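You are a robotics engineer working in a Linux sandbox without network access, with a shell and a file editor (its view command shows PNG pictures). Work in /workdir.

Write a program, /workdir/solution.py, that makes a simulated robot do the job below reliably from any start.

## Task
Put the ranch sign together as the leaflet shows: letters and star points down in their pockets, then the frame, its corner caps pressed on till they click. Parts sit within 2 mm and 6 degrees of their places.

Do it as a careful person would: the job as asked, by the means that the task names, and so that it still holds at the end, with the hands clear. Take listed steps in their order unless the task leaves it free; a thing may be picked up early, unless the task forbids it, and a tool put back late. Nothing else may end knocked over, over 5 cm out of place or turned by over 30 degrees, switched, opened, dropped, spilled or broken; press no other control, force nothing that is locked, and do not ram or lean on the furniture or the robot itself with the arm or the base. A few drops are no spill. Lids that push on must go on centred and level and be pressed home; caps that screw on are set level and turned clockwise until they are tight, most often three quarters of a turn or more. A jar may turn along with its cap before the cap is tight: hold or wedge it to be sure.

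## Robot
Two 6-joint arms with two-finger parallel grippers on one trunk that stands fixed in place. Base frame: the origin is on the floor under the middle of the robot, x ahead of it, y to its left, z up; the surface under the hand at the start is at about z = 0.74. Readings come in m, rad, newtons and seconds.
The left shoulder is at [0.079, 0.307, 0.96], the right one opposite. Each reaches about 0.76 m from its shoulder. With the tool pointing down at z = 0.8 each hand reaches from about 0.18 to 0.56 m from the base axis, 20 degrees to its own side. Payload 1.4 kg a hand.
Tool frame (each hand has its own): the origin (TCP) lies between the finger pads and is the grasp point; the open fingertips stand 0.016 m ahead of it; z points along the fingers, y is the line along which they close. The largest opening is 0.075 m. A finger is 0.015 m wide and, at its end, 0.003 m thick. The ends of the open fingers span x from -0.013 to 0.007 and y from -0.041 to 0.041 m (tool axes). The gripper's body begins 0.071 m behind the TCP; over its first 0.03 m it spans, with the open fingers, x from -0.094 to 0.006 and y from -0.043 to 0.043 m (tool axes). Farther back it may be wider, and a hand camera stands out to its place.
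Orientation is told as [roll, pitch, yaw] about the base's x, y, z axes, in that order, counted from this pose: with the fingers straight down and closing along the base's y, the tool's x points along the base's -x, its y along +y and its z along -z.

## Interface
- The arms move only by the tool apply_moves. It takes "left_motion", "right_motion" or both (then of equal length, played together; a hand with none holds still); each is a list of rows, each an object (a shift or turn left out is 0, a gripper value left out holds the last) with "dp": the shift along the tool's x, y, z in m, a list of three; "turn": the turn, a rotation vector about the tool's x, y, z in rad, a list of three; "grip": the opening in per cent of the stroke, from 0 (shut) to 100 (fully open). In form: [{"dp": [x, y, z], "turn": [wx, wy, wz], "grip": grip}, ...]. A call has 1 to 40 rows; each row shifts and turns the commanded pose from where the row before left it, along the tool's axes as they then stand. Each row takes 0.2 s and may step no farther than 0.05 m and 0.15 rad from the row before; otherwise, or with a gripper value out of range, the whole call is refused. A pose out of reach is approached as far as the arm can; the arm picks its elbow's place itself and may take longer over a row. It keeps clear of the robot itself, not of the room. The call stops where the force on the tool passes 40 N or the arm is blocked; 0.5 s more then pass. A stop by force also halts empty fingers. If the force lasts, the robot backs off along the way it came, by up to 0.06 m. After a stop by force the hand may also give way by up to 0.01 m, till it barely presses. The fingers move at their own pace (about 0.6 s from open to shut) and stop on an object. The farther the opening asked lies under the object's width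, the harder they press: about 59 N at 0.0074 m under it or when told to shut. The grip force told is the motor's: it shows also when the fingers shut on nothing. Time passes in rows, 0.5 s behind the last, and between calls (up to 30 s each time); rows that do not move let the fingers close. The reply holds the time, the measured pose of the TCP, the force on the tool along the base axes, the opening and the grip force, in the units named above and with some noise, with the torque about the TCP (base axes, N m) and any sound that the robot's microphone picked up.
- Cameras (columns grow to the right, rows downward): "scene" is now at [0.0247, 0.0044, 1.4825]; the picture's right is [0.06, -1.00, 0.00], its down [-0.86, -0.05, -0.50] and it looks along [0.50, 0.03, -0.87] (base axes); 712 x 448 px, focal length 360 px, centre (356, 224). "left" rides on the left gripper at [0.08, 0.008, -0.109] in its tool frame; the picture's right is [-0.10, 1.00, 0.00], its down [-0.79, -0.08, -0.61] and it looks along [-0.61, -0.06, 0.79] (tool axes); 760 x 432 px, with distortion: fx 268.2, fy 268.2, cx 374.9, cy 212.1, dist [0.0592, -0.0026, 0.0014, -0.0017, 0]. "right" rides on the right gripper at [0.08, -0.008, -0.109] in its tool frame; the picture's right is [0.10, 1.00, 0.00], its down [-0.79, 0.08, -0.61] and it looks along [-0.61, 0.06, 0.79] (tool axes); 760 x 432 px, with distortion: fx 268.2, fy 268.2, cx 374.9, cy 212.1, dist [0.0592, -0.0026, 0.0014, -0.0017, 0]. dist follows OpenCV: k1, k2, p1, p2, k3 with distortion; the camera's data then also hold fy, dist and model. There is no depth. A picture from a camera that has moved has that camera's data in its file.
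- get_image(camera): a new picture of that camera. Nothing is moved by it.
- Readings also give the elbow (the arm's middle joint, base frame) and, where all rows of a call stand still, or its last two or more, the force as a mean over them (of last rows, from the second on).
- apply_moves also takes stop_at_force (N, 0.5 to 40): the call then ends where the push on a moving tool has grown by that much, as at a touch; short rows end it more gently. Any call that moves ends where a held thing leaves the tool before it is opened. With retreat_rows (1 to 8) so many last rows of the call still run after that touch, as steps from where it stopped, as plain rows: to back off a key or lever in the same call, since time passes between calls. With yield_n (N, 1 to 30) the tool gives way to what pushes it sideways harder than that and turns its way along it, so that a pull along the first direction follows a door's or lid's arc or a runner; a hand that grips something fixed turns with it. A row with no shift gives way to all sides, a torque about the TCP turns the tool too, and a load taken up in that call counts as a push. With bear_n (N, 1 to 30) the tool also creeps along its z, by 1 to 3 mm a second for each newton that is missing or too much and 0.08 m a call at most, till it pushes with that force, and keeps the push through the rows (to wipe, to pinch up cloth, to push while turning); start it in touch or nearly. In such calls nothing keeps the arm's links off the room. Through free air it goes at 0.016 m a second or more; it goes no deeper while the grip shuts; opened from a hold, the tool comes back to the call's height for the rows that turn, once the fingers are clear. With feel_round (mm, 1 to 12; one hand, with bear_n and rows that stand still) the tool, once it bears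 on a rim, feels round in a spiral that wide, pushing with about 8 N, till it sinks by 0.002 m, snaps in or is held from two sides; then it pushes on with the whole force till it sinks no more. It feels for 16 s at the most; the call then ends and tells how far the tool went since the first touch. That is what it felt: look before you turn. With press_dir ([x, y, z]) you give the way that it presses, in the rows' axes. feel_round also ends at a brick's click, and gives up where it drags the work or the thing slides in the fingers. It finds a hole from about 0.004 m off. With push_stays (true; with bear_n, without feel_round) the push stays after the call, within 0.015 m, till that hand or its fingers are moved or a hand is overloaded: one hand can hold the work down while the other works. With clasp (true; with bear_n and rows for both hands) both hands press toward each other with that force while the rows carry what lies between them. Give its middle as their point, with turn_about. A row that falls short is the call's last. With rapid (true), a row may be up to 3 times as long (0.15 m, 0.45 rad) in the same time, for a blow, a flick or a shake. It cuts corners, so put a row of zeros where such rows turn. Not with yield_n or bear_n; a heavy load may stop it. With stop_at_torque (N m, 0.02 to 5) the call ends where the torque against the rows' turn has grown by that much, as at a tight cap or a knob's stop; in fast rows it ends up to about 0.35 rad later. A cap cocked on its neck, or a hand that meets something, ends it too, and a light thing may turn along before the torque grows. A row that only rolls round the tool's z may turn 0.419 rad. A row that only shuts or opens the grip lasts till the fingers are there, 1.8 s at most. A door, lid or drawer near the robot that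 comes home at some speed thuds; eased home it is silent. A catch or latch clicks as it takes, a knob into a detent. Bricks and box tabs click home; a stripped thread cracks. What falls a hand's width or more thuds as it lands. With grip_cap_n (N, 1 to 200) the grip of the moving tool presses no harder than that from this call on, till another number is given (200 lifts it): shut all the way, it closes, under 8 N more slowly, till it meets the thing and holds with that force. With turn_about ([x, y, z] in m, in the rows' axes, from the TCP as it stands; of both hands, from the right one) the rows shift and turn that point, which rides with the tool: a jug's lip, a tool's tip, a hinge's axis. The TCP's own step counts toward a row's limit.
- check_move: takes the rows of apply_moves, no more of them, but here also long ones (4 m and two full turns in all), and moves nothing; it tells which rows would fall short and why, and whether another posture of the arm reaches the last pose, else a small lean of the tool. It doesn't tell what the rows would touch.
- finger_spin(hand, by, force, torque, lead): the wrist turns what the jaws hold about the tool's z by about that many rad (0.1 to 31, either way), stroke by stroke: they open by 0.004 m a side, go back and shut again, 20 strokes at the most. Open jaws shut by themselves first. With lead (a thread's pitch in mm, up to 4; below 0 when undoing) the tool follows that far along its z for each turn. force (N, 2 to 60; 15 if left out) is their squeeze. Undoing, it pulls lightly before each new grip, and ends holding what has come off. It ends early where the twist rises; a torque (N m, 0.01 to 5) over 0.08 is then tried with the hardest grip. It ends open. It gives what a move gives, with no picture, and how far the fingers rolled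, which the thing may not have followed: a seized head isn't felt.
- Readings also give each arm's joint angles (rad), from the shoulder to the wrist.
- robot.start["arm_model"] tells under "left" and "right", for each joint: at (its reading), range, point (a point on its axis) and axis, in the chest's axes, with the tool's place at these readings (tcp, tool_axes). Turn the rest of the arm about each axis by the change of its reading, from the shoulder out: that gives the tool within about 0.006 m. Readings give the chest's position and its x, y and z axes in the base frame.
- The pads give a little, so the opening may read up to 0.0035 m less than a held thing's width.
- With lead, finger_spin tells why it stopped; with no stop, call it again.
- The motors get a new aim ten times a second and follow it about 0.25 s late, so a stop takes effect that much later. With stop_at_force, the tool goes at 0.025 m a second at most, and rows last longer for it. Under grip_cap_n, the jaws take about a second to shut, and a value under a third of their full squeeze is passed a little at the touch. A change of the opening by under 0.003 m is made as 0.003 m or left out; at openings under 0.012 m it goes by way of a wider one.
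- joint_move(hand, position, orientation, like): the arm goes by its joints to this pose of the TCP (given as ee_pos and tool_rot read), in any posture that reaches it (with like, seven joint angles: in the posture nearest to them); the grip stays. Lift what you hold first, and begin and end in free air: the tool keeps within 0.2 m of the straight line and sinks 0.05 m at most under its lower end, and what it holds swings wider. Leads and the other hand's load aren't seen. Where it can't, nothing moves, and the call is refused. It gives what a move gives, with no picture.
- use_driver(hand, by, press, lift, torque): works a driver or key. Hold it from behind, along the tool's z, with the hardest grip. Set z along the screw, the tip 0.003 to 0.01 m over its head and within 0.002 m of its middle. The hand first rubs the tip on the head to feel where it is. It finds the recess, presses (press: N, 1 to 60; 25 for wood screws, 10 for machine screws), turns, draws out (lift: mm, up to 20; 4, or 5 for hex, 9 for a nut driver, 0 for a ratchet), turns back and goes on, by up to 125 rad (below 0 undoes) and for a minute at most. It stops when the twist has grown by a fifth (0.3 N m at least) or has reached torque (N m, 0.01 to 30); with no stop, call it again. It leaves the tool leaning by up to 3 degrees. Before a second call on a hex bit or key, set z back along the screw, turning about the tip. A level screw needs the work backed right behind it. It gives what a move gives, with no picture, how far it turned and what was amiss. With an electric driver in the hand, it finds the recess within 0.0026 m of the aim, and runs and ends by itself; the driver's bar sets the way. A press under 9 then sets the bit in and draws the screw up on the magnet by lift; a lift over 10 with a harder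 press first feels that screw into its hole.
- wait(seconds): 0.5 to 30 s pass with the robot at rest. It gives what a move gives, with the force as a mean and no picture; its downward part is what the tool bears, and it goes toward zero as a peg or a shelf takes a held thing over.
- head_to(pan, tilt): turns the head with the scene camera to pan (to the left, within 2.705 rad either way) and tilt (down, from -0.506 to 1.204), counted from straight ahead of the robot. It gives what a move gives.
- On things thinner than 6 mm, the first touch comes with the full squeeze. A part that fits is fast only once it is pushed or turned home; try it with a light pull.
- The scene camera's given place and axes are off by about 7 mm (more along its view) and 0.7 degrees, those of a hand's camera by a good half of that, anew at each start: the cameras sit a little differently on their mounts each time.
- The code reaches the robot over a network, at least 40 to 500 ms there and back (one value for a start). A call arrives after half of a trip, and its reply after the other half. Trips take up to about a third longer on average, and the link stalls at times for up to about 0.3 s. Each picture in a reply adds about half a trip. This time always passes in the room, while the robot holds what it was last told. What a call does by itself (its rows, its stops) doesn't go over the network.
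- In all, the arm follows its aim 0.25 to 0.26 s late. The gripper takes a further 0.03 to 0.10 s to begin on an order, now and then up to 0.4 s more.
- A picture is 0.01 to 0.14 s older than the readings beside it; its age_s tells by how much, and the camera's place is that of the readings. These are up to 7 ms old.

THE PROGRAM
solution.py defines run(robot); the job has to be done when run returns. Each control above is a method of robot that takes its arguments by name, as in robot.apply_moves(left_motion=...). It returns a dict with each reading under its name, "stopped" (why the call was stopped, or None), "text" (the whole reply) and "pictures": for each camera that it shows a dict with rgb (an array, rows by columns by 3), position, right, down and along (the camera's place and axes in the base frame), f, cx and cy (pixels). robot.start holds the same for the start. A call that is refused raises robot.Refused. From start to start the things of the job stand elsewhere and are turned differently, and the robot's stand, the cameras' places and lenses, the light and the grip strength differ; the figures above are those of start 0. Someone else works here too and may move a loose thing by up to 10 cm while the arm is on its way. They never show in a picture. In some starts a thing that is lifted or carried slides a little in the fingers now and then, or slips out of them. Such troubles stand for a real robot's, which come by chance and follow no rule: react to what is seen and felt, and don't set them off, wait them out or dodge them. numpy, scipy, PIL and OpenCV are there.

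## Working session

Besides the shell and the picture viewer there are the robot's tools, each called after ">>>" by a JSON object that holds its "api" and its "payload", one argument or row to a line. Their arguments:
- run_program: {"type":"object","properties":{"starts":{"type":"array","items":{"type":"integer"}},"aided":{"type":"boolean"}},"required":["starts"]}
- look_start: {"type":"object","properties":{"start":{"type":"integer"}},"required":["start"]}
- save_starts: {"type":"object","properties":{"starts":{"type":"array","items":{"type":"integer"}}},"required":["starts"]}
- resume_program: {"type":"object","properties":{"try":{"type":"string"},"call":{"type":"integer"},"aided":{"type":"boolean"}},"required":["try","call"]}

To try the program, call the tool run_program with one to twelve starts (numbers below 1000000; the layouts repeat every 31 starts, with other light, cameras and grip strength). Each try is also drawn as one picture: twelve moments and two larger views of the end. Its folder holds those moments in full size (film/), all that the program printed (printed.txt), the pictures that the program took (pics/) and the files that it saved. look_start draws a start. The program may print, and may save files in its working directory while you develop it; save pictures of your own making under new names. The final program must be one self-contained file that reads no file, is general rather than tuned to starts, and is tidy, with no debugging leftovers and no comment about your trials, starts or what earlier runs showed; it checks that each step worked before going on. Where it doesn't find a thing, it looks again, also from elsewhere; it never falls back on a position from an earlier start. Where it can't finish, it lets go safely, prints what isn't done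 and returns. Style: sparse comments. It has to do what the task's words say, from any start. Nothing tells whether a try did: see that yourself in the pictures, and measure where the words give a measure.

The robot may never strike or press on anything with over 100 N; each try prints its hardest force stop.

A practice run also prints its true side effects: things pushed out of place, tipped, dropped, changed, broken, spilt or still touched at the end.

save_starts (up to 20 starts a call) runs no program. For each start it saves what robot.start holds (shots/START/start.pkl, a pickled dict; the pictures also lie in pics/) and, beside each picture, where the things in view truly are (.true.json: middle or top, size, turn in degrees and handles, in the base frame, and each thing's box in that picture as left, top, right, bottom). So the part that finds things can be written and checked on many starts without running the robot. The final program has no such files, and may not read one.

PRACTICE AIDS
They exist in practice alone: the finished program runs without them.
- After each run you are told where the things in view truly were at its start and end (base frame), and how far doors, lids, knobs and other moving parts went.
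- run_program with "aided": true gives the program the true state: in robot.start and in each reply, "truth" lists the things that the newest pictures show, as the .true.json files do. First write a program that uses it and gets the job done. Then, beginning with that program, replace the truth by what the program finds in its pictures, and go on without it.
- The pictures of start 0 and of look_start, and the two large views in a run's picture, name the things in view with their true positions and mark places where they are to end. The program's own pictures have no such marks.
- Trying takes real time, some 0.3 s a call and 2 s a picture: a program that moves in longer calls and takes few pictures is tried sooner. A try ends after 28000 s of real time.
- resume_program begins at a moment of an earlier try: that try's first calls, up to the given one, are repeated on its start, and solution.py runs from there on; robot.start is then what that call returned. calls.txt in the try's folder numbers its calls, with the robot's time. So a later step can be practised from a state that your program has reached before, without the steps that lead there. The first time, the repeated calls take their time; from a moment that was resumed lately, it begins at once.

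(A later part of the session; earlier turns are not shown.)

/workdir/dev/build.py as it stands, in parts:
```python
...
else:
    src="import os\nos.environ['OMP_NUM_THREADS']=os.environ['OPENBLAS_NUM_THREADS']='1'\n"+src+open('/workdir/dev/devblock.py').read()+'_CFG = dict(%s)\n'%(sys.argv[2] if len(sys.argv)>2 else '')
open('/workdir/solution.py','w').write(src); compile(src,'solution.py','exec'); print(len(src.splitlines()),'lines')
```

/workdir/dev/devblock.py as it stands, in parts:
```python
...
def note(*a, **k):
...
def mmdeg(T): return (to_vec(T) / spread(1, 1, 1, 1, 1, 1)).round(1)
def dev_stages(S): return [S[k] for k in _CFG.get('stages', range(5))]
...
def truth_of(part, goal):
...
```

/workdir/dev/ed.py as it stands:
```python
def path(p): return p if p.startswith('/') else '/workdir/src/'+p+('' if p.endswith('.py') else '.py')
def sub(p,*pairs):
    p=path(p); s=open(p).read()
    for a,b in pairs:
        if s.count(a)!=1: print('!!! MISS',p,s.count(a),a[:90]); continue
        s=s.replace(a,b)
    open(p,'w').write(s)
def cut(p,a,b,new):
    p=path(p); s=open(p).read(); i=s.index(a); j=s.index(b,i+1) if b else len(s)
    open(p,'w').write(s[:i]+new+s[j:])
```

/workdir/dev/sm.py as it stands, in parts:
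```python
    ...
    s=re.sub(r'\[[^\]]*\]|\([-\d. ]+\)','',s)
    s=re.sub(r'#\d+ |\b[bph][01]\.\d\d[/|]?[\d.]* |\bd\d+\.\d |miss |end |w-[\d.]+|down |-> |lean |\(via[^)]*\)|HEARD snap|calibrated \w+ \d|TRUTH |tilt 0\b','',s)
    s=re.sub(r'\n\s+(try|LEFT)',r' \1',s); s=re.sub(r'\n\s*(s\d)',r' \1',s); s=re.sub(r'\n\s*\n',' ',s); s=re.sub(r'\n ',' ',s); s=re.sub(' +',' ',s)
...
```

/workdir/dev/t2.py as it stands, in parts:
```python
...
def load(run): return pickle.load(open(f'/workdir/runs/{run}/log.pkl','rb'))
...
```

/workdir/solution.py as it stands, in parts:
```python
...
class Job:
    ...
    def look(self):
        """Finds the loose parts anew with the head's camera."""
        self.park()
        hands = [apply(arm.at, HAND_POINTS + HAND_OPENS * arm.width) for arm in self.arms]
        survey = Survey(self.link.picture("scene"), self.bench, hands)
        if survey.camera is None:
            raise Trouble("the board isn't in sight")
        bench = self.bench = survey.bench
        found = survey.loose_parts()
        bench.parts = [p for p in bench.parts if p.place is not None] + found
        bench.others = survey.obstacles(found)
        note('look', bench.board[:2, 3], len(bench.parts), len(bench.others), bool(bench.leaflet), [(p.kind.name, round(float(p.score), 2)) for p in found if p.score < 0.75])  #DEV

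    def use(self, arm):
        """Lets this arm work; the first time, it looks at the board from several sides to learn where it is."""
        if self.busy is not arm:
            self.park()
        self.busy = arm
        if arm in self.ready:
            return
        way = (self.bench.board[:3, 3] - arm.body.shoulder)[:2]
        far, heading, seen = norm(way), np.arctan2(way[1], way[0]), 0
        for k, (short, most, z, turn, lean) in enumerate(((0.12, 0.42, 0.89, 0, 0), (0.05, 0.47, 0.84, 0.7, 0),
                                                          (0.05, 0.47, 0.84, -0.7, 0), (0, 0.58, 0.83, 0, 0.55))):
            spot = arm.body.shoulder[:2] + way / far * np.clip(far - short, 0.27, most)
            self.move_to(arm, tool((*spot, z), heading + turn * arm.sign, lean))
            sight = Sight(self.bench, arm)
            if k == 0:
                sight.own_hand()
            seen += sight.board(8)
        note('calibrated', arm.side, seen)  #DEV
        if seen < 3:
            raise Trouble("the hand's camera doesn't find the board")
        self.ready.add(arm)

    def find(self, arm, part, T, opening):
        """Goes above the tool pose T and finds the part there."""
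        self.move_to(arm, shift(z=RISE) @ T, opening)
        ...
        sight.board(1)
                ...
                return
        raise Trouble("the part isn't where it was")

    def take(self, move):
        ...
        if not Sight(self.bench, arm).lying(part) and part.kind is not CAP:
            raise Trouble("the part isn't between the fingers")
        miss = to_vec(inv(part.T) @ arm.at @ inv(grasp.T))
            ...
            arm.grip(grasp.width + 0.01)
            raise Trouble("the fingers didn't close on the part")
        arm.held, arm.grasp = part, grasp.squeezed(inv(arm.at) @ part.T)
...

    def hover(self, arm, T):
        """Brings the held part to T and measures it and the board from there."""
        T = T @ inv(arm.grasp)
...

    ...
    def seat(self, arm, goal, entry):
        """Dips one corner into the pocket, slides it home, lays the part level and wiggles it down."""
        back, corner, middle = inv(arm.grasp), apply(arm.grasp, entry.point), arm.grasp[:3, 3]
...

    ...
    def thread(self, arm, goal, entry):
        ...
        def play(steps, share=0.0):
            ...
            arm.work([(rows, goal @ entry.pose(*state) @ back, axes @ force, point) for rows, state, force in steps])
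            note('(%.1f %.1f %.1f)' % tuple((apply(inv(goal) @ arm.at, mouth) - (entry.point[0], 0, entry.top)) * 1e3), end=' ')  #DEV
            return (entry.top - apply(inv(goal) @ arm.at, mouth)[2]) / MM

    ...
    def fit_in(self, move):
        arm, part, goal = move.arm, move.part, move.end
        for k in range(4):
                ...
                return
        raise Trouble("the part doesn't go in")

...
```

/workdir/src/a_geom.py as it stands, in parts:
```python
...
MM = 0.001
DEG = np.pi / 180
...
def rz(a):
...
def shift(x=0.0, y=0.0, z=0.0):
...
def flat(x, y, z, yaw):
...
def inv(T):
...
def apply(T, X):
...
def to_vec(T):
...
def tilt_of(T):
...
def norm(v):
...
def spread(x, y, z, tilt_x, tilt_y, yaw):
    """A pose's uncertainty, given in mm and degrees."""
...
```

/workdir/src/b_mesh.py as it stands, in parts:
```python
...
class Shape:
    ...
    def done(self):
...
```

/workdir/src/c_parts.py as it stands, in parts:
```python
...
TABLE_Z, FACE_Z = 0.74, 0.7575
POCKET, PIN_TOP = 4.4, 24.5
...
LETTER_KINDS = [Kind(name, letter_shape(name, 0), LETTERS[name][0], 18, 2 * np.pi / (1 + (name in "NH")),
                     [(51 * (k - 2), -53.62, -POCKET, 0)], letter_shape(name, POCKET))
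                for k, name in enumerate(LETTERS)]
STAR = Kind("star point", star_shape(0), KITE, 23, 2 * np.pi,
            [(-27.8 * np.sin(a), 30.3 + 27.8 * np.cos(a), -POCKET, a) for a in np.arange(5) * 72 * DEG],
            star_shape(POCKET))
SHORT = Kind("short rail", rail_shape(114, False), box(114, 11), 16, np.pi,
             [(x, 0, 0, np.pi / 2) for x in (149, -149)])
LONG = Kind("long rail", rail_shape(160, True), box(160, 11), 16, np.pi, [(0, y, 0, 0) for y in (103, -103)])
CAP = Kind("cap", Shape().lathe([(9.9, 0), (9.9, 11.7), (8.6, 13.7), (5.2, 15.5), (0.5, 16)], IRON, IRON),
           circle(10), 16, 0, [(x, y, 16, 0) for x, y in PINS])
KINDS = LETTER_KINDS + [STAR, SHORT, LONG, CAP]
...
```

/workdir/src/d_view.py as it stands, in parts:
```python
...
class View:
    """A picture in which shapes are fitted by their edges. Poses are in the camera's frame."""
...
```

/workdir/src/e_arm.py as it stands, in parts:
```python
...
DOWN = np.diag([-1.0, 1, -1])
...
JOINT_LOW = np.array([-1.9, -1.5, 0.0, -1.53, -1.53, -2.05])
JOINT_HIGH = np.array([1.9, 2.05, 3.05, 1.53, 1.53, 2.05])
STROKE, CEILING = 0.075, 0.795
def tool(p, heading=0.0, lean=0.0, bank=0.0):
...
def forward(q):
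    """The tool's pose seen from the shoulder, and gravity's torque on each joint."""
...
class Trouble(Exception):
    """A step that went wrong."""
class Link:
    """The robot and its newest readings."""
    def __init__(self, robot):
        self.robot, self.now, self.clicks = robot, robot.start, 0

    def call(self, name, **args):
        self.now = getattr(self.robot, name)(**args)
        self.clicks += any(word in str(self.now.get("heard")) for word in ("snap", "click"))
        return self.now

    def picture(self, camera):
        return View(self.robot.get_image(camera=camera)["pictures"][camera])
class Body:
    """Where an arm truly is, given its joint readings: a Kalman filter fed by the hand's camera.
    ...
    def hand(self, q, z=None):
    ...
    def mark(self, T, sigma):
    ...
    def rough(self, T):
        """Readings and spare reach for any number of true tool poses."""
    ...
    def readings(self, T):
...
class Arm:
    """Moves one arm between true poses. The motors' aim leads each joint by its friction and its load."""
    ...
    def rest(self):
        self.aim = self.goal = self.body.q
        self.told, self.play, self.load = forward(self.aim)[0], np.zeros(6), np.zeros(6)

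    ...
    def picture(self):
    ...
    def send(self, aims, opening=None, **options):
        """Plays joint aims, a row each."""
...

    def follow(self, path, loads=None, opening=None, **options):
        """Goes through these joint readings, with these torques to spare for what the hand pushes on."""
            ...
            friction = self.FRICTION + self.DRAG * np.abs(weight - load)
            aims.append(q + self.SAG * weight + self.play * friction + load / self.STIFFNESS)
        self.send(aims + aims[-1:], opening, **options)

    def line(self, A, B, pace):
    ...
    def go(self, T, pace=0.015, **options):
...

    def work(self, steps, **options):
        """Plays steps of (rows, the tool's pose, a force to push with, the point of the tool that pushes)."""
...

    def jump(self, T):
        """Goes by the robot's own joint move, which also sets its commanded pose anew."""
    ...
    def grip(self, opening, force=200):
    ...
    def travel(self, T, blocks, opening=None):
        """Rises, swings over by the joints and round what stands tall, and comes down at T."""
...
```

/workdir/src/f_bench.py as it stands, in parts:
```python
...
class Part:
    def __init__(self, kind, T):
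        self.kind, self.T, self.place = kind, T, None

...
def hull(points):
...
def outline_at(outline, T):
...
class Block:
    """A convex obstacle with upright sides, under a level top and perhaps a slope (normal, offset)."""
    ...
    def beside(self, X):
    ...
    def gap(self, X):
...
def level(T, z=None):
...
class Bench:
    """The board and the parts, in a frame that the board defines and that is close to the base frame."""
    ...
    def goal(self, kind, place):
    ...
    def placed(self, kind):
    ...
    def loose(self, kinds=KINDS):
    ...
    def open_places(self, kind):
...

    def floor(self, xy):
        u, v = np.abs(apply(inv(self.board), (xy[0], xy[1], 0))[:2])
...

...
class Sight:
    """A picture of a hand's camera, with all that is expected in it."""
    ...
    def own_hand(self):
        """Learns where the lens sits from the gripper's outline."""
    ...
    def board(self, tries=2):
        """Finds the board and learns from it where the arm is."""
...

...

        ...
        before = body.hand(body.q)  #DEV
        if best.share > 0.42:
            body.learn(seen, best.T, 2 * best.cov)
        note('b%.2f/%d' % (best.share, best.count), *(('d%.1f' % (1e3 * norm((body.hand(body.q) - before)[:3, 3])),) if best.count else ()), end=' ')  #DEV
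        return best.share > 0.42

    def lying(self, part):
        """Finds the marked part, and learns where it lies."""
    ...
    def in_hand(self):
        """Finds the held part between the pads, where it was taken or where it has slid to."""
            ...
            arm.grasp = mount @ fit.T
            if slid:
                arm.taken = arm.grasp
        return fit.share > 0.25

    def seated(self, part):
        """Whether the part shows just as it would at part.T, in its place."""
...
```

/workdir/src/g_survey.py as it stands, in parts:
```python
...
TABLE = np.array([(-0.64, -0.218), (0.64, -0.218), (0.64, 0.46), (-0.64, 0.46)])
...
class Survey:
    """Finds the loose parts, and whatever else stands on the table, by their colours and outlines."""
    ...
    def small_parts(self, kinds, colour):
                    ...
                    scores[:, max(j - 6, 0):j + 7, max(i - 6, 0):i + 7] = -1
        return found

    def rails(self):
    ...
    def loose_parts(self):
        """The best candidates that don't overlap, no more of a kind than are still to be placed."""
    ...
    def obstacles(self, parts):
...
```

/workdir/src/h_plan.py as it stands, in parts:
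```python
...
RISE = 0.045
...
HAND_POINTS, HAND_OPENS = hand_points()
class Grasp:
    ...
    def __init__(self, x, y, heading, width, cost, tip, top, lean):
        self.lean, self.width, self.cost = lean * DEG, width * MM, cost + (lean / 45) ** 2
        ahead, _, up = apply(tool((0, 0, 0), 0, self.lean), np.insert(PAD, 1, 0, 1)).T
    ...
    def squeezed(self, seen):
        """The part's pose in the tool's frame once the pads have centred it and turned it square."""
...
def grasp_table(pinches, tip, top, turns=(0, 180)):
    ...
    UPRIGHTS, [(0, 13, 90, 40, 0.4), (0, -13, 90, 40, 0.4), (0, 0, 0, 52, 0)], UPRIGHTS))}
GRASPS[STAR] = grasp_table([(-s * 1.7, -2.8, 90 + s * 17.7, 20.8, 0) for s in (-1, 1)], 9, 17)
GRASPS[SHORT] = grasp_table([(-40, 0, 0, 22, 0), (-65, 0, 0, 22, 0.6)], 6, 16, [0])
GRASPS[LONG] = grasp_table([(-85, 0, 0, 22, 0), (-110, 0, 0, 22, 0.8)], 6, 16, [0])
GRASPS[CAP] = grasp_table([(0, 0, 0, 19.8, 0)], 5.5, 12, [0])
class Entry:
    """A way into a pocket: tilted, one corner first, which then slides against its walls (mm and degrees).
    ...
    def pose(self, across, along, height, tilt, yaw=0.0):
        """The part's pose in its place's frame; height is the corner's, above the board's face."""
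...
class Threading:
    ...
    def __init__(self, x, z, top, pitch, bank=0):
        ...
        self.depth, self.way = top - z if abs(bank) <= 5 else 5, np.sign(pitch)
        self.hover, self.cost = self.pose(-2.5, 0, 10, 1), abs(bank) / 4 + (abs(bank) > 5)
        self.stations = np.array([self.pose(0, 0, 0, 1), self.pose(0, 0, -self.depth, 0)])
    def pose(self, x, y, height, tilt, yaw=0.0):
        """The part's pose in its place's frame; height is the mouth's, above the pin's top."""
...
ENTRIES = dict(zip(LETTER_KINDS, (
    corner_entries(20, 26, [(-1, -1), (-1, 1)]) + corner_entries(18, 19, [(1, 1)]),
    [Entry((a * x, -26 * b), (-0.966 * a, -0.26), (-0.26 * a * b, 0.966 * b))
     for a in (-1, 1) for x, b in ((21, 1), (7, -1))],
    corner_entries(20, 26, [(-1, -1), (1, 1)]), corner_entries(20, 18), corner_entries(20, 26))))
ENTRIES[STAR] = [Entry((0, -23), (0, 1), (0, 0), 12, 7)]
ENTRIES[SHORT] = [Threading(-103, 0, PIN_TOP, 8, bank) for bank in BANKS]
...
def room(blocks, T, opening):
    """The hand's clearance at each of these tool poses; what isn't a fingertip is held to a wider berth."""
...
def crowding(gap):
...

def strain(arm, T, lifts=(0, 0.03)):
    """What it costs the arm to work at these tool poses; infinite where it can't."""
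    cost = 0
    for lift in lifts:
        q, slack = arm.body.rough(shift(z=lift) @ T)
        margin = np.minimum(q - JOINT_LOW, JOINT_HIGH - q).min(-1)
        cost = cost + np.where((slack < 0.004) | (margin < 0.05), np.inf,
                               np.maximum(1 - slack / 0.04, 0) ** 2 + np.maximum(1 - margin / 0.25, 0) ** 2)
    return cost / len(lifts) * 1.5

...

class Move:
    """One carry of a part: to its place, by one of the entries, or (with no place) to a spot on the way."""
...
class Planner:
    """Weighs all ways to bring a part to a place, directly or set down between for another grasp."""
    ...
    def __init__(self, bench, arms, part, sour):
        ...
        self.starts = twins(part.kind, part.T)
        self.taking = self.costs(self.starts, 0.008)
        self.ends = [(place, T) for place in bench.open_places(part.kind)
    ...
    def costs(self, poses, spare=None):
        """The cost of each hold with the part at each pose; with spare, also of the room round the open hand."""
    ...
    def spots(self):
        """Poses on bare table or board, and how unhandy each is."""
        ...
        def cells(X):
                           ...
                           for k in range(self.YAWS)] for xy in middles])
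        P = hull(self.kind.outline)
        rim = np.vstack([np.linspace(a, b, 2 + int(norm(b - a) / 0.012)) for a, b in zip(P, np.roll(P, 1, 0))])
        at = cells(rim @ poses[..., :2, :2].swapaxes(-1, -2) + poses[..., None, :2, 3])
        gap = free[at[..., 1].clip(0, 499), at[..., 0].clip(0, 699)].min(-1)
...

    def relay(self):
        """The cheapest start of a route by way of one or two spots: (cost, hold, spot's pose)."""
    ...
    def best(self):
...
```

```bash
cd /workdir/dev; cp -r ../src ../src_015; cat > /tmp/e1.py <<'E'
import sys; sys.path.insert(0,'/workdir/dev')
from ed import *
sub('e_arm',
("JOINT_HIGH = np.array([1.9, 2.05, 3.05, 1.53, 1.53, 2.05])","JOINT_HIGH = np.array([1.9, 2.05, 2.75, 1.53, 1.53, 2.05])"),
("""        self.now = getattr(self.robot, name)(**args)
""","""        try:
            self.now = getattr(self.robot, name)(**args)
        except self.robot.Refused as refusal:
            raise Trouble(refusal) from None
"""),
("def follow(self, path, loads=None, opening=None, **options):","def follow(self, path, loads=None, opening=None, trim=0.0, **options):"),
("aims.append(q + self.SAG * weight + self.play * friction + load / self.STIFFNESS)","aims.append(q + trim + self.SAG * weight + self.play * friction + load / self.STIFFNESS)"),
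("        self.send(aims + aims[-1:], opening, **options)\n","        self.trim = trim\n        self.send(aims + aims[-1:], opening, **options)\n"),
("self.told, self.play, self.load = forward(self.aim)[0], np.zeros(6), np.zeros(6)","self.told, self.play, self.load, self.trim = forward(self.aim)[0], np.zeros(6), np.zeros(6), 0.0"),
("""    def work(self, steps, **options):""","""    def settle(self, T):
        \"\"\"Takes out what the joints have come to rest short of T, or beyond it.\"\"\"
        trim, self.goal = self.trim + self.goal - self.body.q, self.body.q
        self.follow([self.body.readings(T)], trim=trim)

    def work(self, steps, **options):"""),
)
cut('f_bench',"    def seated(self, part):",None,'''    def rise(self, part):
        """How far the part's highest corner stands above its place, and the pose in which it shows."""
        kind, camera = part.kind, self.body.camera()
        frame, half = inv(camera) @ part.T, np.abs(kind.outline).max(0)
        sigma = np.r_[0.0004, 0.0004, 0.003, np.minimum(0.003 / half[::-1], 0.07), 0.0004 / kind.radius]
        fit = self.fit([part], frame, sigma, (8, 3, 2))
        rise = apply(inv(frame) @ fit.T, np.insert(kind.outline, 2, 0, 1))[:, 2].max()
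        note('s%.2f/%d rise %.1f' % (fit.share, fit.count, rise * 1e3), end=' ')  #DEV
        return (rise, camera @ fit.T) if fit.share > 0.35 else (np.inf, part.T)
''')
sub('f_bench',
("""        if best.share > 0.42:
            body.learn""","""        found = best.share > 0.42 or best.share > 0.33 and best.count > 450
        if found:
            body.learn"""),
("        return best.share > 0.42\n","        return found\n"),
("""    def floor(self, xy):""","""    def lacking(self, kinds):
        return [kind for kind in kinds for _ in self.open_places(kind)]

    def floor(self, xy):"""))
sub('h_plan',
("grasp_table([(-s * 1.7, -2.8, 90 + s * 17.7, 20.8, 0) for s in (-1, 1)], 9, 17)","grasp_table([(-s * 1.35, -4, 90 + s * 17.4, 20.8, 0) for s in (-1, 1)], 8, 17.5)"),
("[(-40, 0, 0, 22, 0), (-65, 0, 0, 22, 0.6)], 6, 16, [0])","[(-65, 0, 0, 22, 0), (-40, 0, 0, 22, 0.5)], 6, 16, [0])"),
("[(-85, 0, 0, 22, 0), (-110, 0, 0, 22, 0.8)], 6, 16, [0])","[(-110, 0, 0, 22, 0), (-85, 0, 0, 22, 0.5)], 6, 16, [0])"),
("cost + (lean / 45) ** 2","cost + (lean / (45 if lean > 0 else 30)) ** 2"),
("self.pose(-2.5, 0, 10, 1), abs(bank)","self.pose(-3.5, 0, 10, 1), abs(bank)"),
("Entry((0, -23), (0, 1)","Entry((0, -23.25), (0, 1)"),
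("""def strain(arm, T, lifts=(0, 0.03)):""","""def strain(arm, T, spare=0.004):"""),
("""    for lift in lifts:""","""    for lift in (0, 0.03):"""),
("(slack < 0.004)","(slack < spare)"),
("return cost / len(lifts) * 1.5","return 0.75 * cost"),
("self.taking = self.costs(self.starts, 0.008)","self.taking = np.minimum(self.costs(self.starts, 0.008), self.costs(self.starts, 0.004) + 3)"),
("""    def relay(self):""","""    def refuge(self, arm, grasp):
        \"\"\"The best spot to set the part down at with this hold, or None.\"\"\"
        poses, unhandy = self.spots()
        cost = strain(arm, poses @ grasp.T) + unhandy
        poses, cost = poses[np.isfinite(cost)], cost[np.isfinite(cost)]
        if len(cost):
            cost += crowding(room(self.blocks, poses @ grasp.T, grasp.width + 0.008))
            if np.isfinite(cost.min()):
                return poses[cost.argmin()]

    def relay(self):"""),
)
open('/workdir/src/h_plan.py','a').write('''

class Drag:
    """A stroke that draws a part along, with the side of a shut fingertip laid over its far edge."""

    LENGTH = 0.05

    def __init__(self, part, arm, heading, lean, side):
        kind, out = part.kind, rz(heading)[:, 0]
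        hub = apply(part.T, (0, -0.006 * (kind is STAR), kind.height - 0.003))
        steps = np.arange(0, kind.radius + 0.004, MM)
        strip = apply(inv(part.T), hub + steps[:, None, None] * out + np.outer((-0.004, 0, 0.004), rz(heading)[:, 1]))
        edge = steps[(Block(kind.outline, 0).beside(strip) < 0).any(1)].max()
        self.part, self.arm, self.out, self.point = part, arm, out, np.array([0.9, 2.8 * side, 15.5]) * MM
        tip = hub + out * {STAR: 0.012, CAP: 0.011}.get(kind, edge + 0.005)
        self.T = tool(tip, heading + side * np.pi / 2, 0, -side * lean) @ shift(*-self.point)
        self.stroke, self.cost = shift(*-self.LENGTH * out), (lean / (35 * DEG)) ** 2


def best_drag(bench, arms, part):
    """The stroke that best brings a part within reach and into the open, or None."""
    blocks, ways = bench.blocks(part), []
    rim, table = np.insert(rim_of(part.kind), 2, 0.002, 1), Block(outline_at(TABLE, bench.board), 0)
    along = np.linspace(0, 1, 5)
    for arm in arms:
        for heading in np.arange(0, 360, 10) * DEG:
            path = np.array([shift(*-s * Drag.LENGTH * rz(heading)[:, 0]) for s in along])
            X = np.array([apply(T @ part.T, rim) for T in path])
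            gaps = np.min([block.gap(X).min(1) for block in blocks if block.top > part.T[2, 3]], 0)
            if gaps.min() < min(gaps[0], 0.002) - MM or table.beside(X[-1]).max() > -0.01:
                continue
            far = norm((path[-1] @ part.T)[:2, 3] - arm.body.shoulder[:2])
            cost = 3 * max(1 - gaps[-1] / 0.025, 0) ** 2 + 100 * max(far - 0.5, 0)
            for lean in np.array([30, 40, 47, 52, 56, 60, 63, 66]) * DEG:
                for side in (-1, 1):
                    drag = Drag(part, arm, heading, lean, side)
                    effort = strain(arm, path @ drag.T, 0.001).max()
                    if np.isfinite(effort):
                        ways.append((cost + effort + drag.cost + crowding(room(blocks, path @ drag.T, 0).min()), drag))
    cost, drag = min(ways, key=lambda way: way[0], default=(np.inf, None))
    return drag if np.isfinite(cost) else None
''')
sub('h_plan',
("""        P = hull(self.kind.outline)
        rim = np.vstack([np.linspace(a, b, 2 + int(norm(b - a) / 0.012)) for a, b in zip(P, np.roll(P, 1, 0))])
        at = cells(rim @""","""        at = cells(rim_of(self.kind) @"""),
("""class Move:""","""def rim_of(kind):
    P = hull(kind.outline)
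    return np.vstack([np.linspace(a, b, 2 + int(norm(b - a) / 0.012)) for a, b in zip(P, np.roll(P, 1, 0))])


class Move:"""))
E
python /tmp/e1.py; cat > p1.py <<'E'
from lay import *
from collections import Counter
class FakeArm:
    def __init__(s,side): s.side=side; s.sign=1 if side=='left' else -1; s.body=Body(s.sign)
S=pickle.load(open(sys.argv[1],'rb')); done=set(); arms=[FakeArm('left'),FakeArm('right')]
for k,p in S.items():
    n=int(k.split('start')[1])%31
    if n in done or (len(sys.argv)>2 and n not in eval(sys.argv[2])): continue
    done.add(n); s=Survey(View(p)); b=s.bench; b.parts=[q for q in s.loose_parts() if q.score>.7]; b.others=s.obstacles(b.parts); o=[]; t0=time.time(); moves=0
    for kinds in (LETTER_KINDS,[STAR],[SHORT],[LONG],[CAP]):
        last=None
        for it in range(25):
            parts=sorted(b.loose(kinds),key=lambda p:(p is not last,KINDS.index(p.kind),norm((p.T-b.board)[:2,3])))
            if not parts: break
            for part in parts:
                P=Planner(b,arms,part,Counter()); m=P.best()
                if m: break
            if m:
                moves+=1; w=(' '+part.kind.name[:2]+':')*(part is not last)+'%s%d'%(m.arm.side[0].upper(),round(m.grasp.lean/DEG))+('(%.0f)'%P.total if P.total>6 and part is not last else '')
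                if m.place is not None and getattr(m.entries[0],'bank',0): w+='b%d'%round(m.entries[0].bank/DEG)
                part.T=m.end; part.place=m.place; last=part; o.append(w); continue
            for part in parts:
                d=best_drag(b,arms,part)
                if d: break
            r=min(norm(part.T[:2,3]-a.body.shoulder[:2]) for a in arms)
            if d:
                o.append(' ~%s r%.3f %s%d/%.0f'%(part.kind.name[:2],r,d.arm.side[0],tilt_of(d.T@pose(DOWN))/DEG,1e3*d.arm.body.rough(d.T)[1])); part.T=d.stroke@part.T; last=None
            else:
                o.append(' NONE %s r%.3f'%(part.kind.name,r)); part.place=b.open_places(part.kind)[0]; part.T=b.goal(part.kind,part.place)
    print(n,moves,'%.0fs'%(time.time()-t0),''.join(o))
E
python p1.py surveys.pkl
```

```text
0 25 3s  R:R0L0 A:R10L0 N:R28 C:L0 H:R10 st:R20L0 st:L20 st:R0L10 st:R41L10 ~st r0.657 r40/30 st:R41L20 sh:L0 sh:L10 lo:L0 lo:L10b3 ca:L41(6) ca:R0 ca:R35 ca:R0L-15
4 18 2s  R:R20 A:R0 N:R0 C:L-30L0 H:R0 st:R0 st:R20 st:R10 st:R10 st:R20 sh:L-15 sh:L0 lo:L0 lo:L-15 ca:R0 ca:R0 ca:R-15
11 25 3s  R:R0L0 A:R28L0 N:R28 C:L0 H:R10 st:L0 st:R0L20 st:R28L0 st:R0L10 ~st r0.741 r63/3 ~st r0.694 r51/28 st:R46L20 sh:L0 sh:L10 lo:L10 lo:L20b3 ca:R0 ca:L0 ca:R35 ca:R0L-15
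12 19 2s  R:R20 A:R0 N:R0 C:R0 H:R0 st:R10 st:L20 st:R-30L10 st:R10 st:R28L10 sh:R0 sh:L0 lo:L-15 lo:L0 ca:R0 ca:R35 ca:R0
17 24 4s  R:R0L0 A:L28 N:L10 C:L0 H:R20 st:L10 st:L10 st:R0L10 st:R0L10 ~st r0.734 l56/7 ~st r0.684 l40/12 st:L41L10 sh:L0 sh:L10 lo:L0 lo:L0b5 ca:R35 ca:R35L0 ca:R0L20 ca:R41
19 20 3s  R:R35 A:L0 N:R41R10 C:R0 H:R0 st:R28 st:R28 st:R35 ~st r0.739 r63/1 ~st r0.689 r47/24 ~st r0.640 r40/53 ~st r0.591 r29/54 st:R35 sh:L0 sh:L20R0 lo:L0 lo:L28b5 ca:R0 ca:R20 ca:R28 ~ca r0.689 r47/25 ca:R41L28
2 21 3s  R:R28 A:R10 N:R10 C:R0 H:R0 st:L0 st:R0L10 st:R41L10 st:R-15 ~st r0.712 r56/21 ~st r0.662 r40/26 ~st r0.613 r29/36 st:R35 sh:L0 sh:L10 lo:L0 lo:L10 ca:R0 ca:R0 ca:R28 ca:R0L0
26 23 3s  R:R20L-15 A:R28 N:R28 C:L0 H:R10 st:L0 st:L20 st:R0L10 st:R0L10 ~st r0.699 r51/20 st:R46L20 sh:L0 sh:L10 lo:L0 lo:L10b3 ca:R0 ca:L28 ca:R46 ca:R46L20
6 22 4s  N:R10 C:R0 H:R0 ~R r0.710 r56/12 ~R r0.660 r47/35 R:R35 ~A r0.663 r40/20 A:R46R10 st:R28 st:R28 st:R28 st:R0L28 st:R28 sh:L0 sh:L0R0 lo:L0 lo:L28b5 ca:R35 ca:R0 ca:R41 ca:R0L20
7 25 5s  R:R20L0 A:R20L0 N:L10 C:L10 ~H r0.646 r40/26 H:R35 st:R35L28 st:L35 st:L41 st:R0L28 ~st r0.728 r56/14 st:R46(9)L41 sh:L10 sh:L20 lo:L0 ~lo r0.699 l51/25 ~lo r0.651 l40/32 ~lo r0.601 l29/43 lo:L20(7)b17 ca:R0 ca:R0L0 ca:R41 ca:R35L35
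18 24 3s  R:R0L0 A:L10 N:R35 C:L0 ~H r0.686 r51/21 H:R46L0 st:R20L0 st:L10 st:R0L0 st:R0L10 st:R0L10 sh:L0 sh:L0 lo:L0 lo:L10b3 ca:R35 ca:L-15 ca:L28 ~ca r0.713 r56/23 ca:R46
29 24 4s  N:R28 C:R20 H:R10 ~R r0.700 r56/22 R:R46L0 st:R10L0 st:L20 st:R35L20 st:R10L0 st:R20L20 sh:L0 sh:L10 lo:L0 lo:L10b5 ca:R0 ca:R28 ca:R0L0 ca:R0L20
3 21 4s  R:R20 A:R0 N:R0 C:R10 H:R0 st:R0 st:R20 st:R0 st:R20R20 ~st r0.658 r40/33 ~st r0.608 r29/41 st:R41R20 sh:L0 sh:L28 lo:L0 lo:L20 ca:R0 ca:R0 ca:R20 ca:R0L0
24 21 1s  R:R10 A:R0 N:R0 C:R-30 H:R0 st:R-15 st:R10 st:R10 st:R20L10 st:R0R10 sh:L-15 sh:L0b-5 lo:L0 lo:L0 ca:R20 ca:R0 ca:R20 ca:R20L0
28 19 1s  A:R0 N:R35 C:R0 H:R0 st:R28 st:R20 st:R35 st:R0 st:R20R20 sh:L0 sh:L20 lo:L0 lo:L10 ca:R0 ca:R0 ca:R0 ca:R0L0
13 19 2s  R:R-30 A:R0 N:R0 C:R0R0 H:R0 st:R-30 st:R20 st:R0 st:R20 st:R20L10 sh:L0 sh:L10 lo:L0 lo:L0 ca:R0 ca:R0 ca:R20
```

```bash
cd /workdir/dev; cat > ../src/i_job.py <<'E'


# ---------------------------------------------------------------- the job

STAGES = (LETTER_KINDS, [STAR], [SHORT], [LONG], [CAP])
PARKS = {"left": tool((0.28, 0.49, 1.08), 0.72, 0.7), "right": tool((0.33, -0.39, 1.08), -0.32, 0.7)}
STILL = (0, 0, 0)


class Job:
    def __init__(self, robot):
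        self.link = Link(robot)
        self.arms = [Arm(self.link, side) for side in PARKS]
        self.bench, self.busy, self.last = None, None, None
        self.ready, self.sour = set(), Counter()

    def move_to(self, arm, T, opening=None):
        arm.travel(T, self.bench.blocks(arm.held), opening)

    def park(self):
        if self.busy:
            self.move_to(self.busy, PARKS[self.busy.side])
        self.busy = None

    def look(self):
        """Finds the loose parts anew with the head's camera."""
        self.park()
        hands = [apply(arm.at, HAND_POINTS + HAND_OPENS * arm.width) for arm in self.arms]
        survey = Survey(self.link.picture("scene"), self.bench, hands)
        if survey.camera is None:
            raise Trouble("the board isn't in sight")
        bench = self.bench = survey.bench
        found = survey.loose_parts()
        bench.parts = [p for p in bench.parts if p.place is not None] + found
        bench.others = survey.obstacles(found)
        note('look', bench.board[:2, 3], len(bench.parts), len(bench.others), bool(bench.leaflet), [(p.kind.name, round(float(p.score), 2)) for p in found if p.score < 0.75])  #DEV

    def use(self, arm):
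        """Lets this arm work; the first time, it looks at the board from several sides to learn where it is."""
        if self.busy is not arm:
            self.park()
        self.busy = arm
        if arm in self.ready:
            return
        way = (self.bench.board[:3, 3] - arm.body.shoulder)[:2]
        far, heading, seen = norm(way), np.arctan2(way[1], way[0]), 0
        for k, (short, most, z, turn, lean) in enumerate(((0.12, 0.42, 0.89, 0, 0), (0.05, 0.47, 0.84, 0.7, 0),
                                                          (0.05, 0.47, 0.84, -0.7, 0), (0, 0.58, 0.83, 0, 0.55))):
            spot = arm.body.shoulder[:2] + way / far * np.clip(far - short, 0.27, most)
            self.move_to(arm, tool((*spot, z), heading + turn * arm.sign, lean))
            sight = Sight(self.bench, arm)
            if k == 0:
                sight.own_hand()
            seen += sight.board(8)
        note('calibrated', arm.side, seen)  #DEV
        if seen < 3:
            raise Trouble("the hand's camera doesn't find the board")
        self.ready.add(arm)

    def find(self, arm, part, T, opening):
        """Goes above the tool pose T and finds the part there."""
        self.move_to(arm, shift(z=RISE) @ T, opening)
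        sight = Sight(self.bench, arm)
        sight.board(1)
        start = part.T
        for loose in (5, 12):
            turn = bool(part.kind.period) * loose * 0.025 / max(part.kind.radius, 0.025) + 0.01
            arm.body.mark(start, spread(loose, loose, 0, 0, 0, turn))
            if sight.lying(part):
                return
        raise Trouble("the part isn't where it was")

    def take(self, move):
        arm, part, grasp = move.arm, move.part, move.grasp
        part.T = move.start
        gap = room(self.bench.blocks(part), np.array([part.T @ grasp.T]), grasp.width + 0.008)[0]
        self.find(arm, part, part.T @ grasp.T, grasp.width + np.clip(0.006 + 2 * gap, 0.005, 0.014))
        arm.go(part.T @ grasp.T)
        if not Sight(self.bench, arm).lying(part) and part.kind is not CAP:
            raise Trouble("the part isn't between the fingers")
        if arm.land(part.T @ grasp.T, apply(inv(grasp.T), grasp.pinch)) > 0.004:
            raise Trouble("the fingers don't get down round the part")
        for force in (12, 200):
            arm.grip(0, force)
            note('w%.1f' % ((arm.width - grasp.width) * 1e3), end=' ')  #DEV
            if not -0.004 < arm.width - grasp.width < (0.002 if force > 12 else 0.005):
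                arm.grip(grasp.width + 0.01)
                raise Trouble("the fingers didn't close on the part")
        note()  #DEV
        arm.held, arm.grasp = part, grasp.squeezed(inv(arm.at) @ part.T)
        arm.taken = arm.grasp

    def hover(self, arm, T):
        """Brings the held part to T and measures it and the board from there."""
        T = T @ inv(arm.grasp)
        if norm((arm.at - T)[:2, 3]) < 0.02:
            arm.go(shift(z=T[2, 3] - arm.at[2, 3]) @ arm.at, 0.01)
            arm.go(T)
        else:
            self.move_to(arm, T)
        if arm.width < 0.012:
            raise Trouble("the part has left the fingers")
        sight = Sight(self.bench, arm)
        sight.board()
        sight.in_hand()

    def let_go(self, arm, T, spare):
        part, arm.held = arm.held, None
        part.T = T
        arm.grip(arm.width + spare)
        arm.go(shift(z=RISE) @ arm.at, 0.012)

    def set_down(self, arm, T):
        self.hover(arm, shift(z=0.012) @ T)
        down, middle = shift(z=-0.001) @ T @ inv(arm.grasp), arm.grasp[:3, 3]
        arm.work([(4, down, STILL, middle), (3, down, (0, 0, -2.5), middle)])
        note('down', mmdeg(inv(T) @ arm.at @ arm.grasp))  #DEV
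        self.let_go(arm, level(arm.at @ arm.grasp, T[2, 3]), 0.009)

    def seat(self, arm, goal, entry):
        """Dips one corner into the pocket, slides it home, lays the part level and wiggles it down."""
        back, corner, middle = inv(arm.grasp), apply(arm.grasp, entry.point), arm.grasp[:3, 3]
        axes = goal[:3, :3] @ np.array([-entry.across, -entry.along, (0, 0, -1), np.cross(entry.across, (0, 0, 1))]).T
        home = (0, 0, -POCKET, 0)
        steps = [(5, (1, 1, -1, 1), (0, 0, 0, 0), corner), (2, (1, 1, -1.2, 1), (0, 0, 2.5, 0), corner),
                 (4, (0, 1, -2.5, 1), (3, 0.5, 2.5, 0), corner), (4, (0, 0, -4, 1), (1.5, 3.5, 3, 0), corner),
                 (5, (0, 0, -POCKET, 0.4), (2, 2, 4, 0), corner), (3, home, (0, 0, 5, 0), middle)]
        steps += [(2, (*home, yaw), (a, 0, 6, b), middle)
                  for yaw, a, b in ((2, -2.5, 0), (-2, 0, 2.5), (-2, 2.5, 0), (2, 0, -2.5))]
        steps += [(3, home, (0, 0, 1, 0), middle)]
        arm.work([(rows, goal @ entry.pose(*state) @ back, axes @ force, point) for rows, state, force, point in steps])
        note('end', mmdeg(inv(goal) @ arm.at @ arm.grasp), end=' ')  #DEV
        return (arm.at @ arm.grasp - goal)[2, 3] < 0.0032

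    def thread(self, arm, goal, entry):
        """Catches the pin with the part's near hole, then any other pin with its far hole, and sinks it."""
        back, mouth, span = inv(arm.grasp), apply(arm.grasp, entry.point), -2 * entry.point[0]
        axes, clicks = goal[:3, :3] * (entry.way, 1, -1), self.link.clicks

        def play(steps, share=0.0):
            point = apply(arm.grasp, entry.point + (share * span, 0, 0))
            arm.work([(rows, goal @ entry.pose(*state) @ back, axes @ force, point) for rows, state, force in steps])
            note('(%.1f %.1f %.1f)' % tuple((apply(inv(goal) @ arm.at, mouth) - (entry.point[0], 0, entry.top)) * 1e3), end=' ')  #DEV
            return (apply(inv(goal) @ arm.at, mouth) - (0, 0, entry.top))[1:] / MM

        def wiggle(state, side, down, y=0.0):
            return [(1, state, (side * np.cos(a), side * np.sin(a) + y, down)) for a in np.arange(1, 9) * np.pi / 4]

        for y in (0, 2.2, -2.2):
            side, touch = play([(3, (-3.5, y, 4, 1), STILL)] * bool(y) + [(5, (-3.5, y, -2.5, 1), STILL)])
            y, low = y + 0.5 * (y - side), min(touch, 0) - 6
            level_off = (1.5, y, low, 0.4 * bool(span))
            steps = [(1, (-3.5, y, touch, 1), (0, 0, 1.8)), (6, (5, y, touch - 1.2, 1), (1.5, 0, 1.8)),
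                     (4, level_off, (1.5, 0, 2.5))] + wiggle(level_off, 1.5, 2.5) + [(1, level_off, (0, 0, 1.5))]
            sunk = play(steps)[1]
            if sunk < min(touch - 3.2, -3.5) or sunk < -6 or self.link.clicks > clicks:
                break
        else:
            play([(3, (0, 0, 3, 0.5), STILL)])
            return self.link.clicks > clicks
        if not span:
            for force in (12, 20, 28):
                if self.link.clicks == clicks:
                    play([(4, (0, 0, -8.5, 0), (0, 0, force)), (1, (0, 0, -8.5, 0), (0, 0, force))])
            play([(3, (0, 0, -8.5, 0), (0, 0, 1))])
            if self.link.clicks == clicks:
                play([(3, (0, 0, -4, 0), STILL)])
            return self.link.clicks > clicks
        end = (0, 0, -entry.depth, 0)
        outward = np.sign(axes[:, 1] @ (goal - self.bench.board)[:3, 3])
        for swing in (0.011, -0.015):
            play([(rows, (0, 0, -7, 0, k * swing / span), (0, 0, 1.5)) for rows, k in ((4, 0), (4, 1), (9, -1), (4, 0))], 0.3)
            play([(6, end, (0, 0, 1.5))] + 2 * wiggle(end, 3, 2.5, outward) + [(2, end, (0, 0, 1))], 0.3)
            off = inv(goal) @ arm.at @ arm.grasp
            note('end', mmdeg(off), end=' ')  #DEV
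            if off[2, 3] < entry.top - entry.point[2] - entry.depth * MM + 0.0035:
                return True
        return False

    def fit_in(self, move):
        arm, part, goal, clicks = move.arm, move.part, move.end, self.link.clicks
        for k in range(3):
            entry = move.entries[k % len(move.entries)]
            note('  try', ENTRIES[part.kind].index(entry), end=' ')  #DEV
            self.hover(arm, goal @ entry.hover)
            clicked = part.kind is CAP and self.link.clicks > clicks
            if clicked or (self.seat if isinstance(entry, Entry) else self.thread)(arm, goal, entry):
                note('HOME')  #DEV
                self.let_go(arm, goal, 0.005)
                part.place = move.place
                if part.kind is not CAP and not self.shows_home(arm, [part]):
                    self.inspect([part])
                note('  LEFT', part.place is not None, truth_of(part, goal))  #DEV
                return
            note('FAIL')  #DEV
        raise Trouble("the part doesn't go in")

    def shows_home(self, arm, parts):
        """Those of these placed parts that the hand's camera shows flat down in their places."""
        sight = Sight(self.bench, arm)
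        arm.body.P[21:27, 21:27] += np.diag(spread(1, 1, 1, 0.3, 0.3, 0.3) ** 2)
        sight.board()
        home = []
        for part in parts:
            rise, part.shown = sight.rise(part)
            if rise < (0.003 if part.kind in (SHORT, LONG) else 0.0023):
                home.append(part)
        return home

    def inspect(self, parts):
        """Looks at each end of these placed parts; what doesn't show home from two sides is loose again."""
        spots = [(p, apply(p.T, (x, 0, 0))) for p in parts
                 for x in ((-0.8 * p.kind.radius, 0.8 * p.kind.radius) if p.kind in (SHORT, LONG) else (0,))]
        doubted = []
        while spots:
            part, point = spots[0]
            arm, T = viewpoint(self.bench, self.arms, self.busy, point, [T for p, T in doubted if p is part])
            self.use(arm)
            self.move_to(arm, T, STROKE)
            near = [spot for spot in spots if norm(spot[1] - point) < 0.065]
            home = self.shows_home(arm, {p for p, _ in near})
            note('inspected', part.kind.name, len(home), len(near))  #DEV
            spots = [s for s in spots if not (s[0] in home and any(s is n for n in near))]
            if part not in home:
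                doubted.append((part, T))
                if sum(p is part for p, _ in doubted) == 2:
                    note('LOOSE', part.kind.name, truth_of(part, part.T))  #DEV
                    part.T, part.place = part.shown, None
                    spots = [s for s in spots if s[0] is not part]

    def put_down(self, move):
        """Gets rid of a part that is still in the hand."""
        arm, part = move.arm, move.part
        try:
            if arm.held and arm.width > move.grasp.width - 0.005:
                spot = Planner(self.bench, self.arms, part, self.sour).refuge(arm, move.grasp)
                self.set_down(arm, move.start if spot is None else spot)
        except Trouble:
            arm.grip(move.grasp.width + 0.01)
        arm.held = None

    def carry(self, move):
        arm = move.arm
        note('%.0f' % self.link.now['clock'], move.part.kind.name, arm.side, 'lean', round(move.grasp.lean / DEG), 'to', move.place, end=' ')  #DEV
        try:
            self.use(arm)
            self.take(move)
            if move.place is None:
                self.set_down(arm, move.end)
            else:
                self.fit_in(move)
            self.last = move.part
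        except Trouble as trouble:  #
            note('\nTROUBLE', trouble)  #DEV
            self.sour[arm, move.grasp] += 1
            self.put_down(move)
            self.look()

    def draw(self, drag):
        arm, part, tip = drag.arm, drag.part, drag.point
        note('%.0f' % self.link.now['clock'], 'DRAG', part.kind.name, arm.side, round(tilt_of(drag.T @ pose(DOWN)) / DEG), part.T[:2, 3], end=' ')  #DEV
        self.use(arm)
        before = part.T
        self.find(arm, part, drag.T, 0)
        start = shift(*(part.T - before)[:3, 3]) @ drag.T
        arm.go(shift(z=0.012) @ start)
        arm.settle(shift(z=0.012) @ start)
        note('over', (apply(arm.at, tip) - apply(start, tip)) * 1e3, end=' ')  #DEV
        down = np.array([0, 0, -2.5])
        arm.work([(4, start, STILL, tip), (2, start, down, tip)])
        note('on', (apply(arm.at, tip) - apply(start, tip)) * 1e3, end=' ')  #DEV
        Sight(self.bench, arm)  #DEV
        arm.work([(14, drag.stroke @ start, down - 1.5 * drag.out, tip)])
        note('off', (apply(arm.at, tip) - apply(start, tip)) * 1e3)  #DEV
        Sight(self.bench, arm)  #DEV
        arm.go(shift(z=RISE) @ arm.at, 0.012)
        self.look()

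    def advance(self, kinds):
        """Takes one step with the handiest loose part of these kinds."""
        parts = sorted(self.bench.loose(kinds), key=lambda p: (p is not self.last, KINDS.index(p.kind),
                                                               norm((p.T - self.bench.board)[:2, 3])))
        for part in parts:
            move = Planner(self.bench, self.arms, part, self.sour).best()
            if move:
                return self.carry(move)
        for part in parts:
            drag = best_drag(self.bench, self.arms, part)
            if drag:
                return self.draw(drag)
        self.look()

    def complete(self, kinds):
        """Works till all parts of these kinds show home."""
        checked = False
        for _ in range(4 * len(self.bench.lacking(kinds)) + 6):
            try:
                if self.bench.lacking(kinds):
                    checked = False
                    self.advance(kinds)
                elif checked or kinds == [CAP]:
                    return True
                else:
                    self.inspect([p for kind in kinds for p in self.bench.placed(kind).values()])
                    checked = True
            except Trouble as trouble:  #
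                note('\nTROUBLE!', trouble)  #DEV
                self.look()
        return False

    def run(self):
        for arm in self.arms:
            arm.jump(PARKS[arm.side])
        self.link.call("head_to", pan=0.0, tilt=0.95)
        self.look()
        for kinds in dev_stages(STAGES):
            if not self.complete(kinds):
                note('UNFINISHED', kinds[0].name)  #DEV
                break
        self.park()


def run(robot):
    Job(robot).run()
E
cat > /tmp/e2.py <<'E'
import sys; sys.path.insert(0,'/workdir/dev')
from ed import *
sub('e_arm',
("""    def work(self, steps, **options):""","""    def land(self, T, point):
        \"\"\"Brings this point of the tool to where it is at the pose T, and tells how far off it stays.\"\"\"
        for k in range(4):
            miss = apply(self.at, point) - apply(T, point)
            note('miss', (miss * 1e3).round(1), end=' ')  #DEV
            if k == 3 or norm(miss) < 0.002:
                return norm(miss)
            if miss[2] > 0.005:
                self.go(shift(z=miss[2] + 0.004) @ T)
                self.settle(shift(z=miss[2] + 0.004) @ T)
                self.go(T)
            else:
                self.settle(T)

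    def work(self, steps, **options):"""))
sub('f_bench',("self.kind, self.T, self.place = kind, T, None","self.kind, self.T, self.shown, self.place = kind, T, T, None"),
("""            if slid:
                arm.taken = arm.grasp
        return fit.share > 0.25
""","""            if slid:
                arm.taken = arm.grasp
"""))
open('/workdir/src/h_plan.py','a').write('''

def viewpoint(bench, arms, busy, point, used):
    """An arm and a tool pose from which its camera looks aslant at a point, not from the sides used before."""
    ways, blocks = [], bench.blocks()
    for arm in arms:
        way = point - arm.body.shoulder
        for turn in (0, 0.8, -0.8):
            for lean in (0, 20, 35, 45):
                T = tool(point, np.arctan2(way[1], way[0]) + turn, lean * DEG) @ shift(0.02, 0, -0.075)
                cost = strain(arm, T) + crowding(room(blocks, T[None], STROKE)[0] - 0.01)
                cost += abs(turn) + abs(lean - 20) / 30 + 3 * (arm is not busy)
                ways.append((cost + 4 * any(norm(to_vec(inv(T) @ U)[3:]) < 0.6 for U in used), arm, T))
    return min(ways, key=lambda way: way[0])[1:]
''')
E
python /tmp/e2.py; cat > /tmp/t.py <<'E'
from lay import *
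class FakeArm:
    def __init__(s,side): s.side=side; s.sign=1 if side=='left' else -1; s.body=Body(s.sign)
arms=[FakeArm('left'),FakeArm('right')]
for xy in((.385,.05),(.535,.1),(.485,0),(.385,.2)):
    b=Bench(flat(*xy,FACE_Z,-np.pi/2)); o=[]
    for p in [(-.1,-.05),(.1,-.05),(0,.03),(.12,.103),(-.12,.103),(.12,-.103),(-.12,-.103)]:
        P=apply(b.board,(*p,0)); a,T=viewpoint(b,arms,arms[0],P,[]); a2,T2=viewpoint(b,arms,a,P,[T])
        o.append('%s%.0f/%.1f %s%.0f/%.1f|'%(a.side[0],tilt_of(T@pose(DOWN))/DEG,strain(a,T),a2.side[0],tilt_of(T2@pose(DOWN))/DEG,strain(a2,T2)))
    print(xy,*o)
E
cp /tmp/t.py t9.py; python t9.py; python build.py dev
```

```text
(0.385, 0.05) l0/0.0 l20/0.0| l20/0.0 l20/0.0| l20/0.0 l20/0.0| l20/0.0 l35/0.0| l20/0.0 l20/0.0| l0/0.0 l20/0.0| l0/0.0 l20/0.0|
(0.535, 0.1) l20/0.0 l20/0.0| l20/0.0 l20/0.0| l20/0.0 l20/0.0| l35/0.1 r35/0.0| l20/0.3 l35/0.0| l20/0.0 l20/0.0| l20/0.0 l20/0.0|
(0.485, 0) l20/0.0 l20/0.0| l20/0.0 l20/0.1| l20/0.0 l20/0.1| l45/0.0 r20/0.0| l20/0.0 l20/0.4| l20/0.0 l20/0.0| l20/0.0 l20/0.0|
(0.385, 0.2) l0/0.0 l20/0.0| l0/0.0 l20/0.0| l20/0.0 l20/0.0| l20/0.0 l20/0.0| l20/0.0 l20/0.0| l0/0.0 l20/0.0| l0/0.0 l0/0.0|
1947 lines
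```

```bash
cd /workdir/dev; cat > /tmp/e3.py <<'E'
import sys; sys.path.insert(0,'/workdir/dev')
from ed import *
sub('e_arm',
("self.robot, self.now, self.clicks = robot, robot.start, 0","self.robot, self.now, self.clicked = robot, robot.start, False"),
("self.clicks += any(","self.clicked |= any("))
sub('i_job',
("        arm.taken = arm.grasp\n","        arm.taken, self.link.clicked = arm.grasp, False\n"),
("axes, clicks = goal[:3, :3] * (entry.way, 1, -1), self.link.clicks","axes, link = goal[:3, :3] * (entry.way, 1, -1), self.link"),
("or sunk < -6 or self.link.clicks > clicks:","or sunk < -6 or link.clicked:"),
("""            play([(3, (0, 0, 3, 0.5), STILL)])
            return self.link.clicks > clicks""","""            play([(3, (0, 0, 3, 0.5), STILL)])
            return link.clicked"""),
("""                if self.link.clicks == clicks:
                    play([(4""","""                if not link.clicked:
                    play([(4"""),
("""            if self.link.clicks == clicks:
                play([(3, (0, 0, -4, 0), STILL)])
            return self.link.clicks > clicks""","""            if not link.clicked:
                play([(3, (0, 0, -4, 0), STILL)])
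            return link.clicked"""),
("arm, part, goal, clicks = move.arm, move.part, move.end, self.link.clicks","arm, part, goal = move.arm, move.part, move.end"),
("clicked = part.kind is CAP and self.link.clicks > clicks","clicked = part.kind is CAP and self.link.clicked"),
("""            if arm.held and arm.width > move.grasp.width - 0.005:
""","""            if arm.held and part.kind is CAP and self.link.clicked:
                part.place = move.place
                self.let_go(arm, move.end, 0.005)
            elif arm.held and arm.width > move.grasp.width - 0.005:
"""))
E
python /tmp/e3.py; python build.py dev "stages=[1]"
```

```text
1950 lines
```

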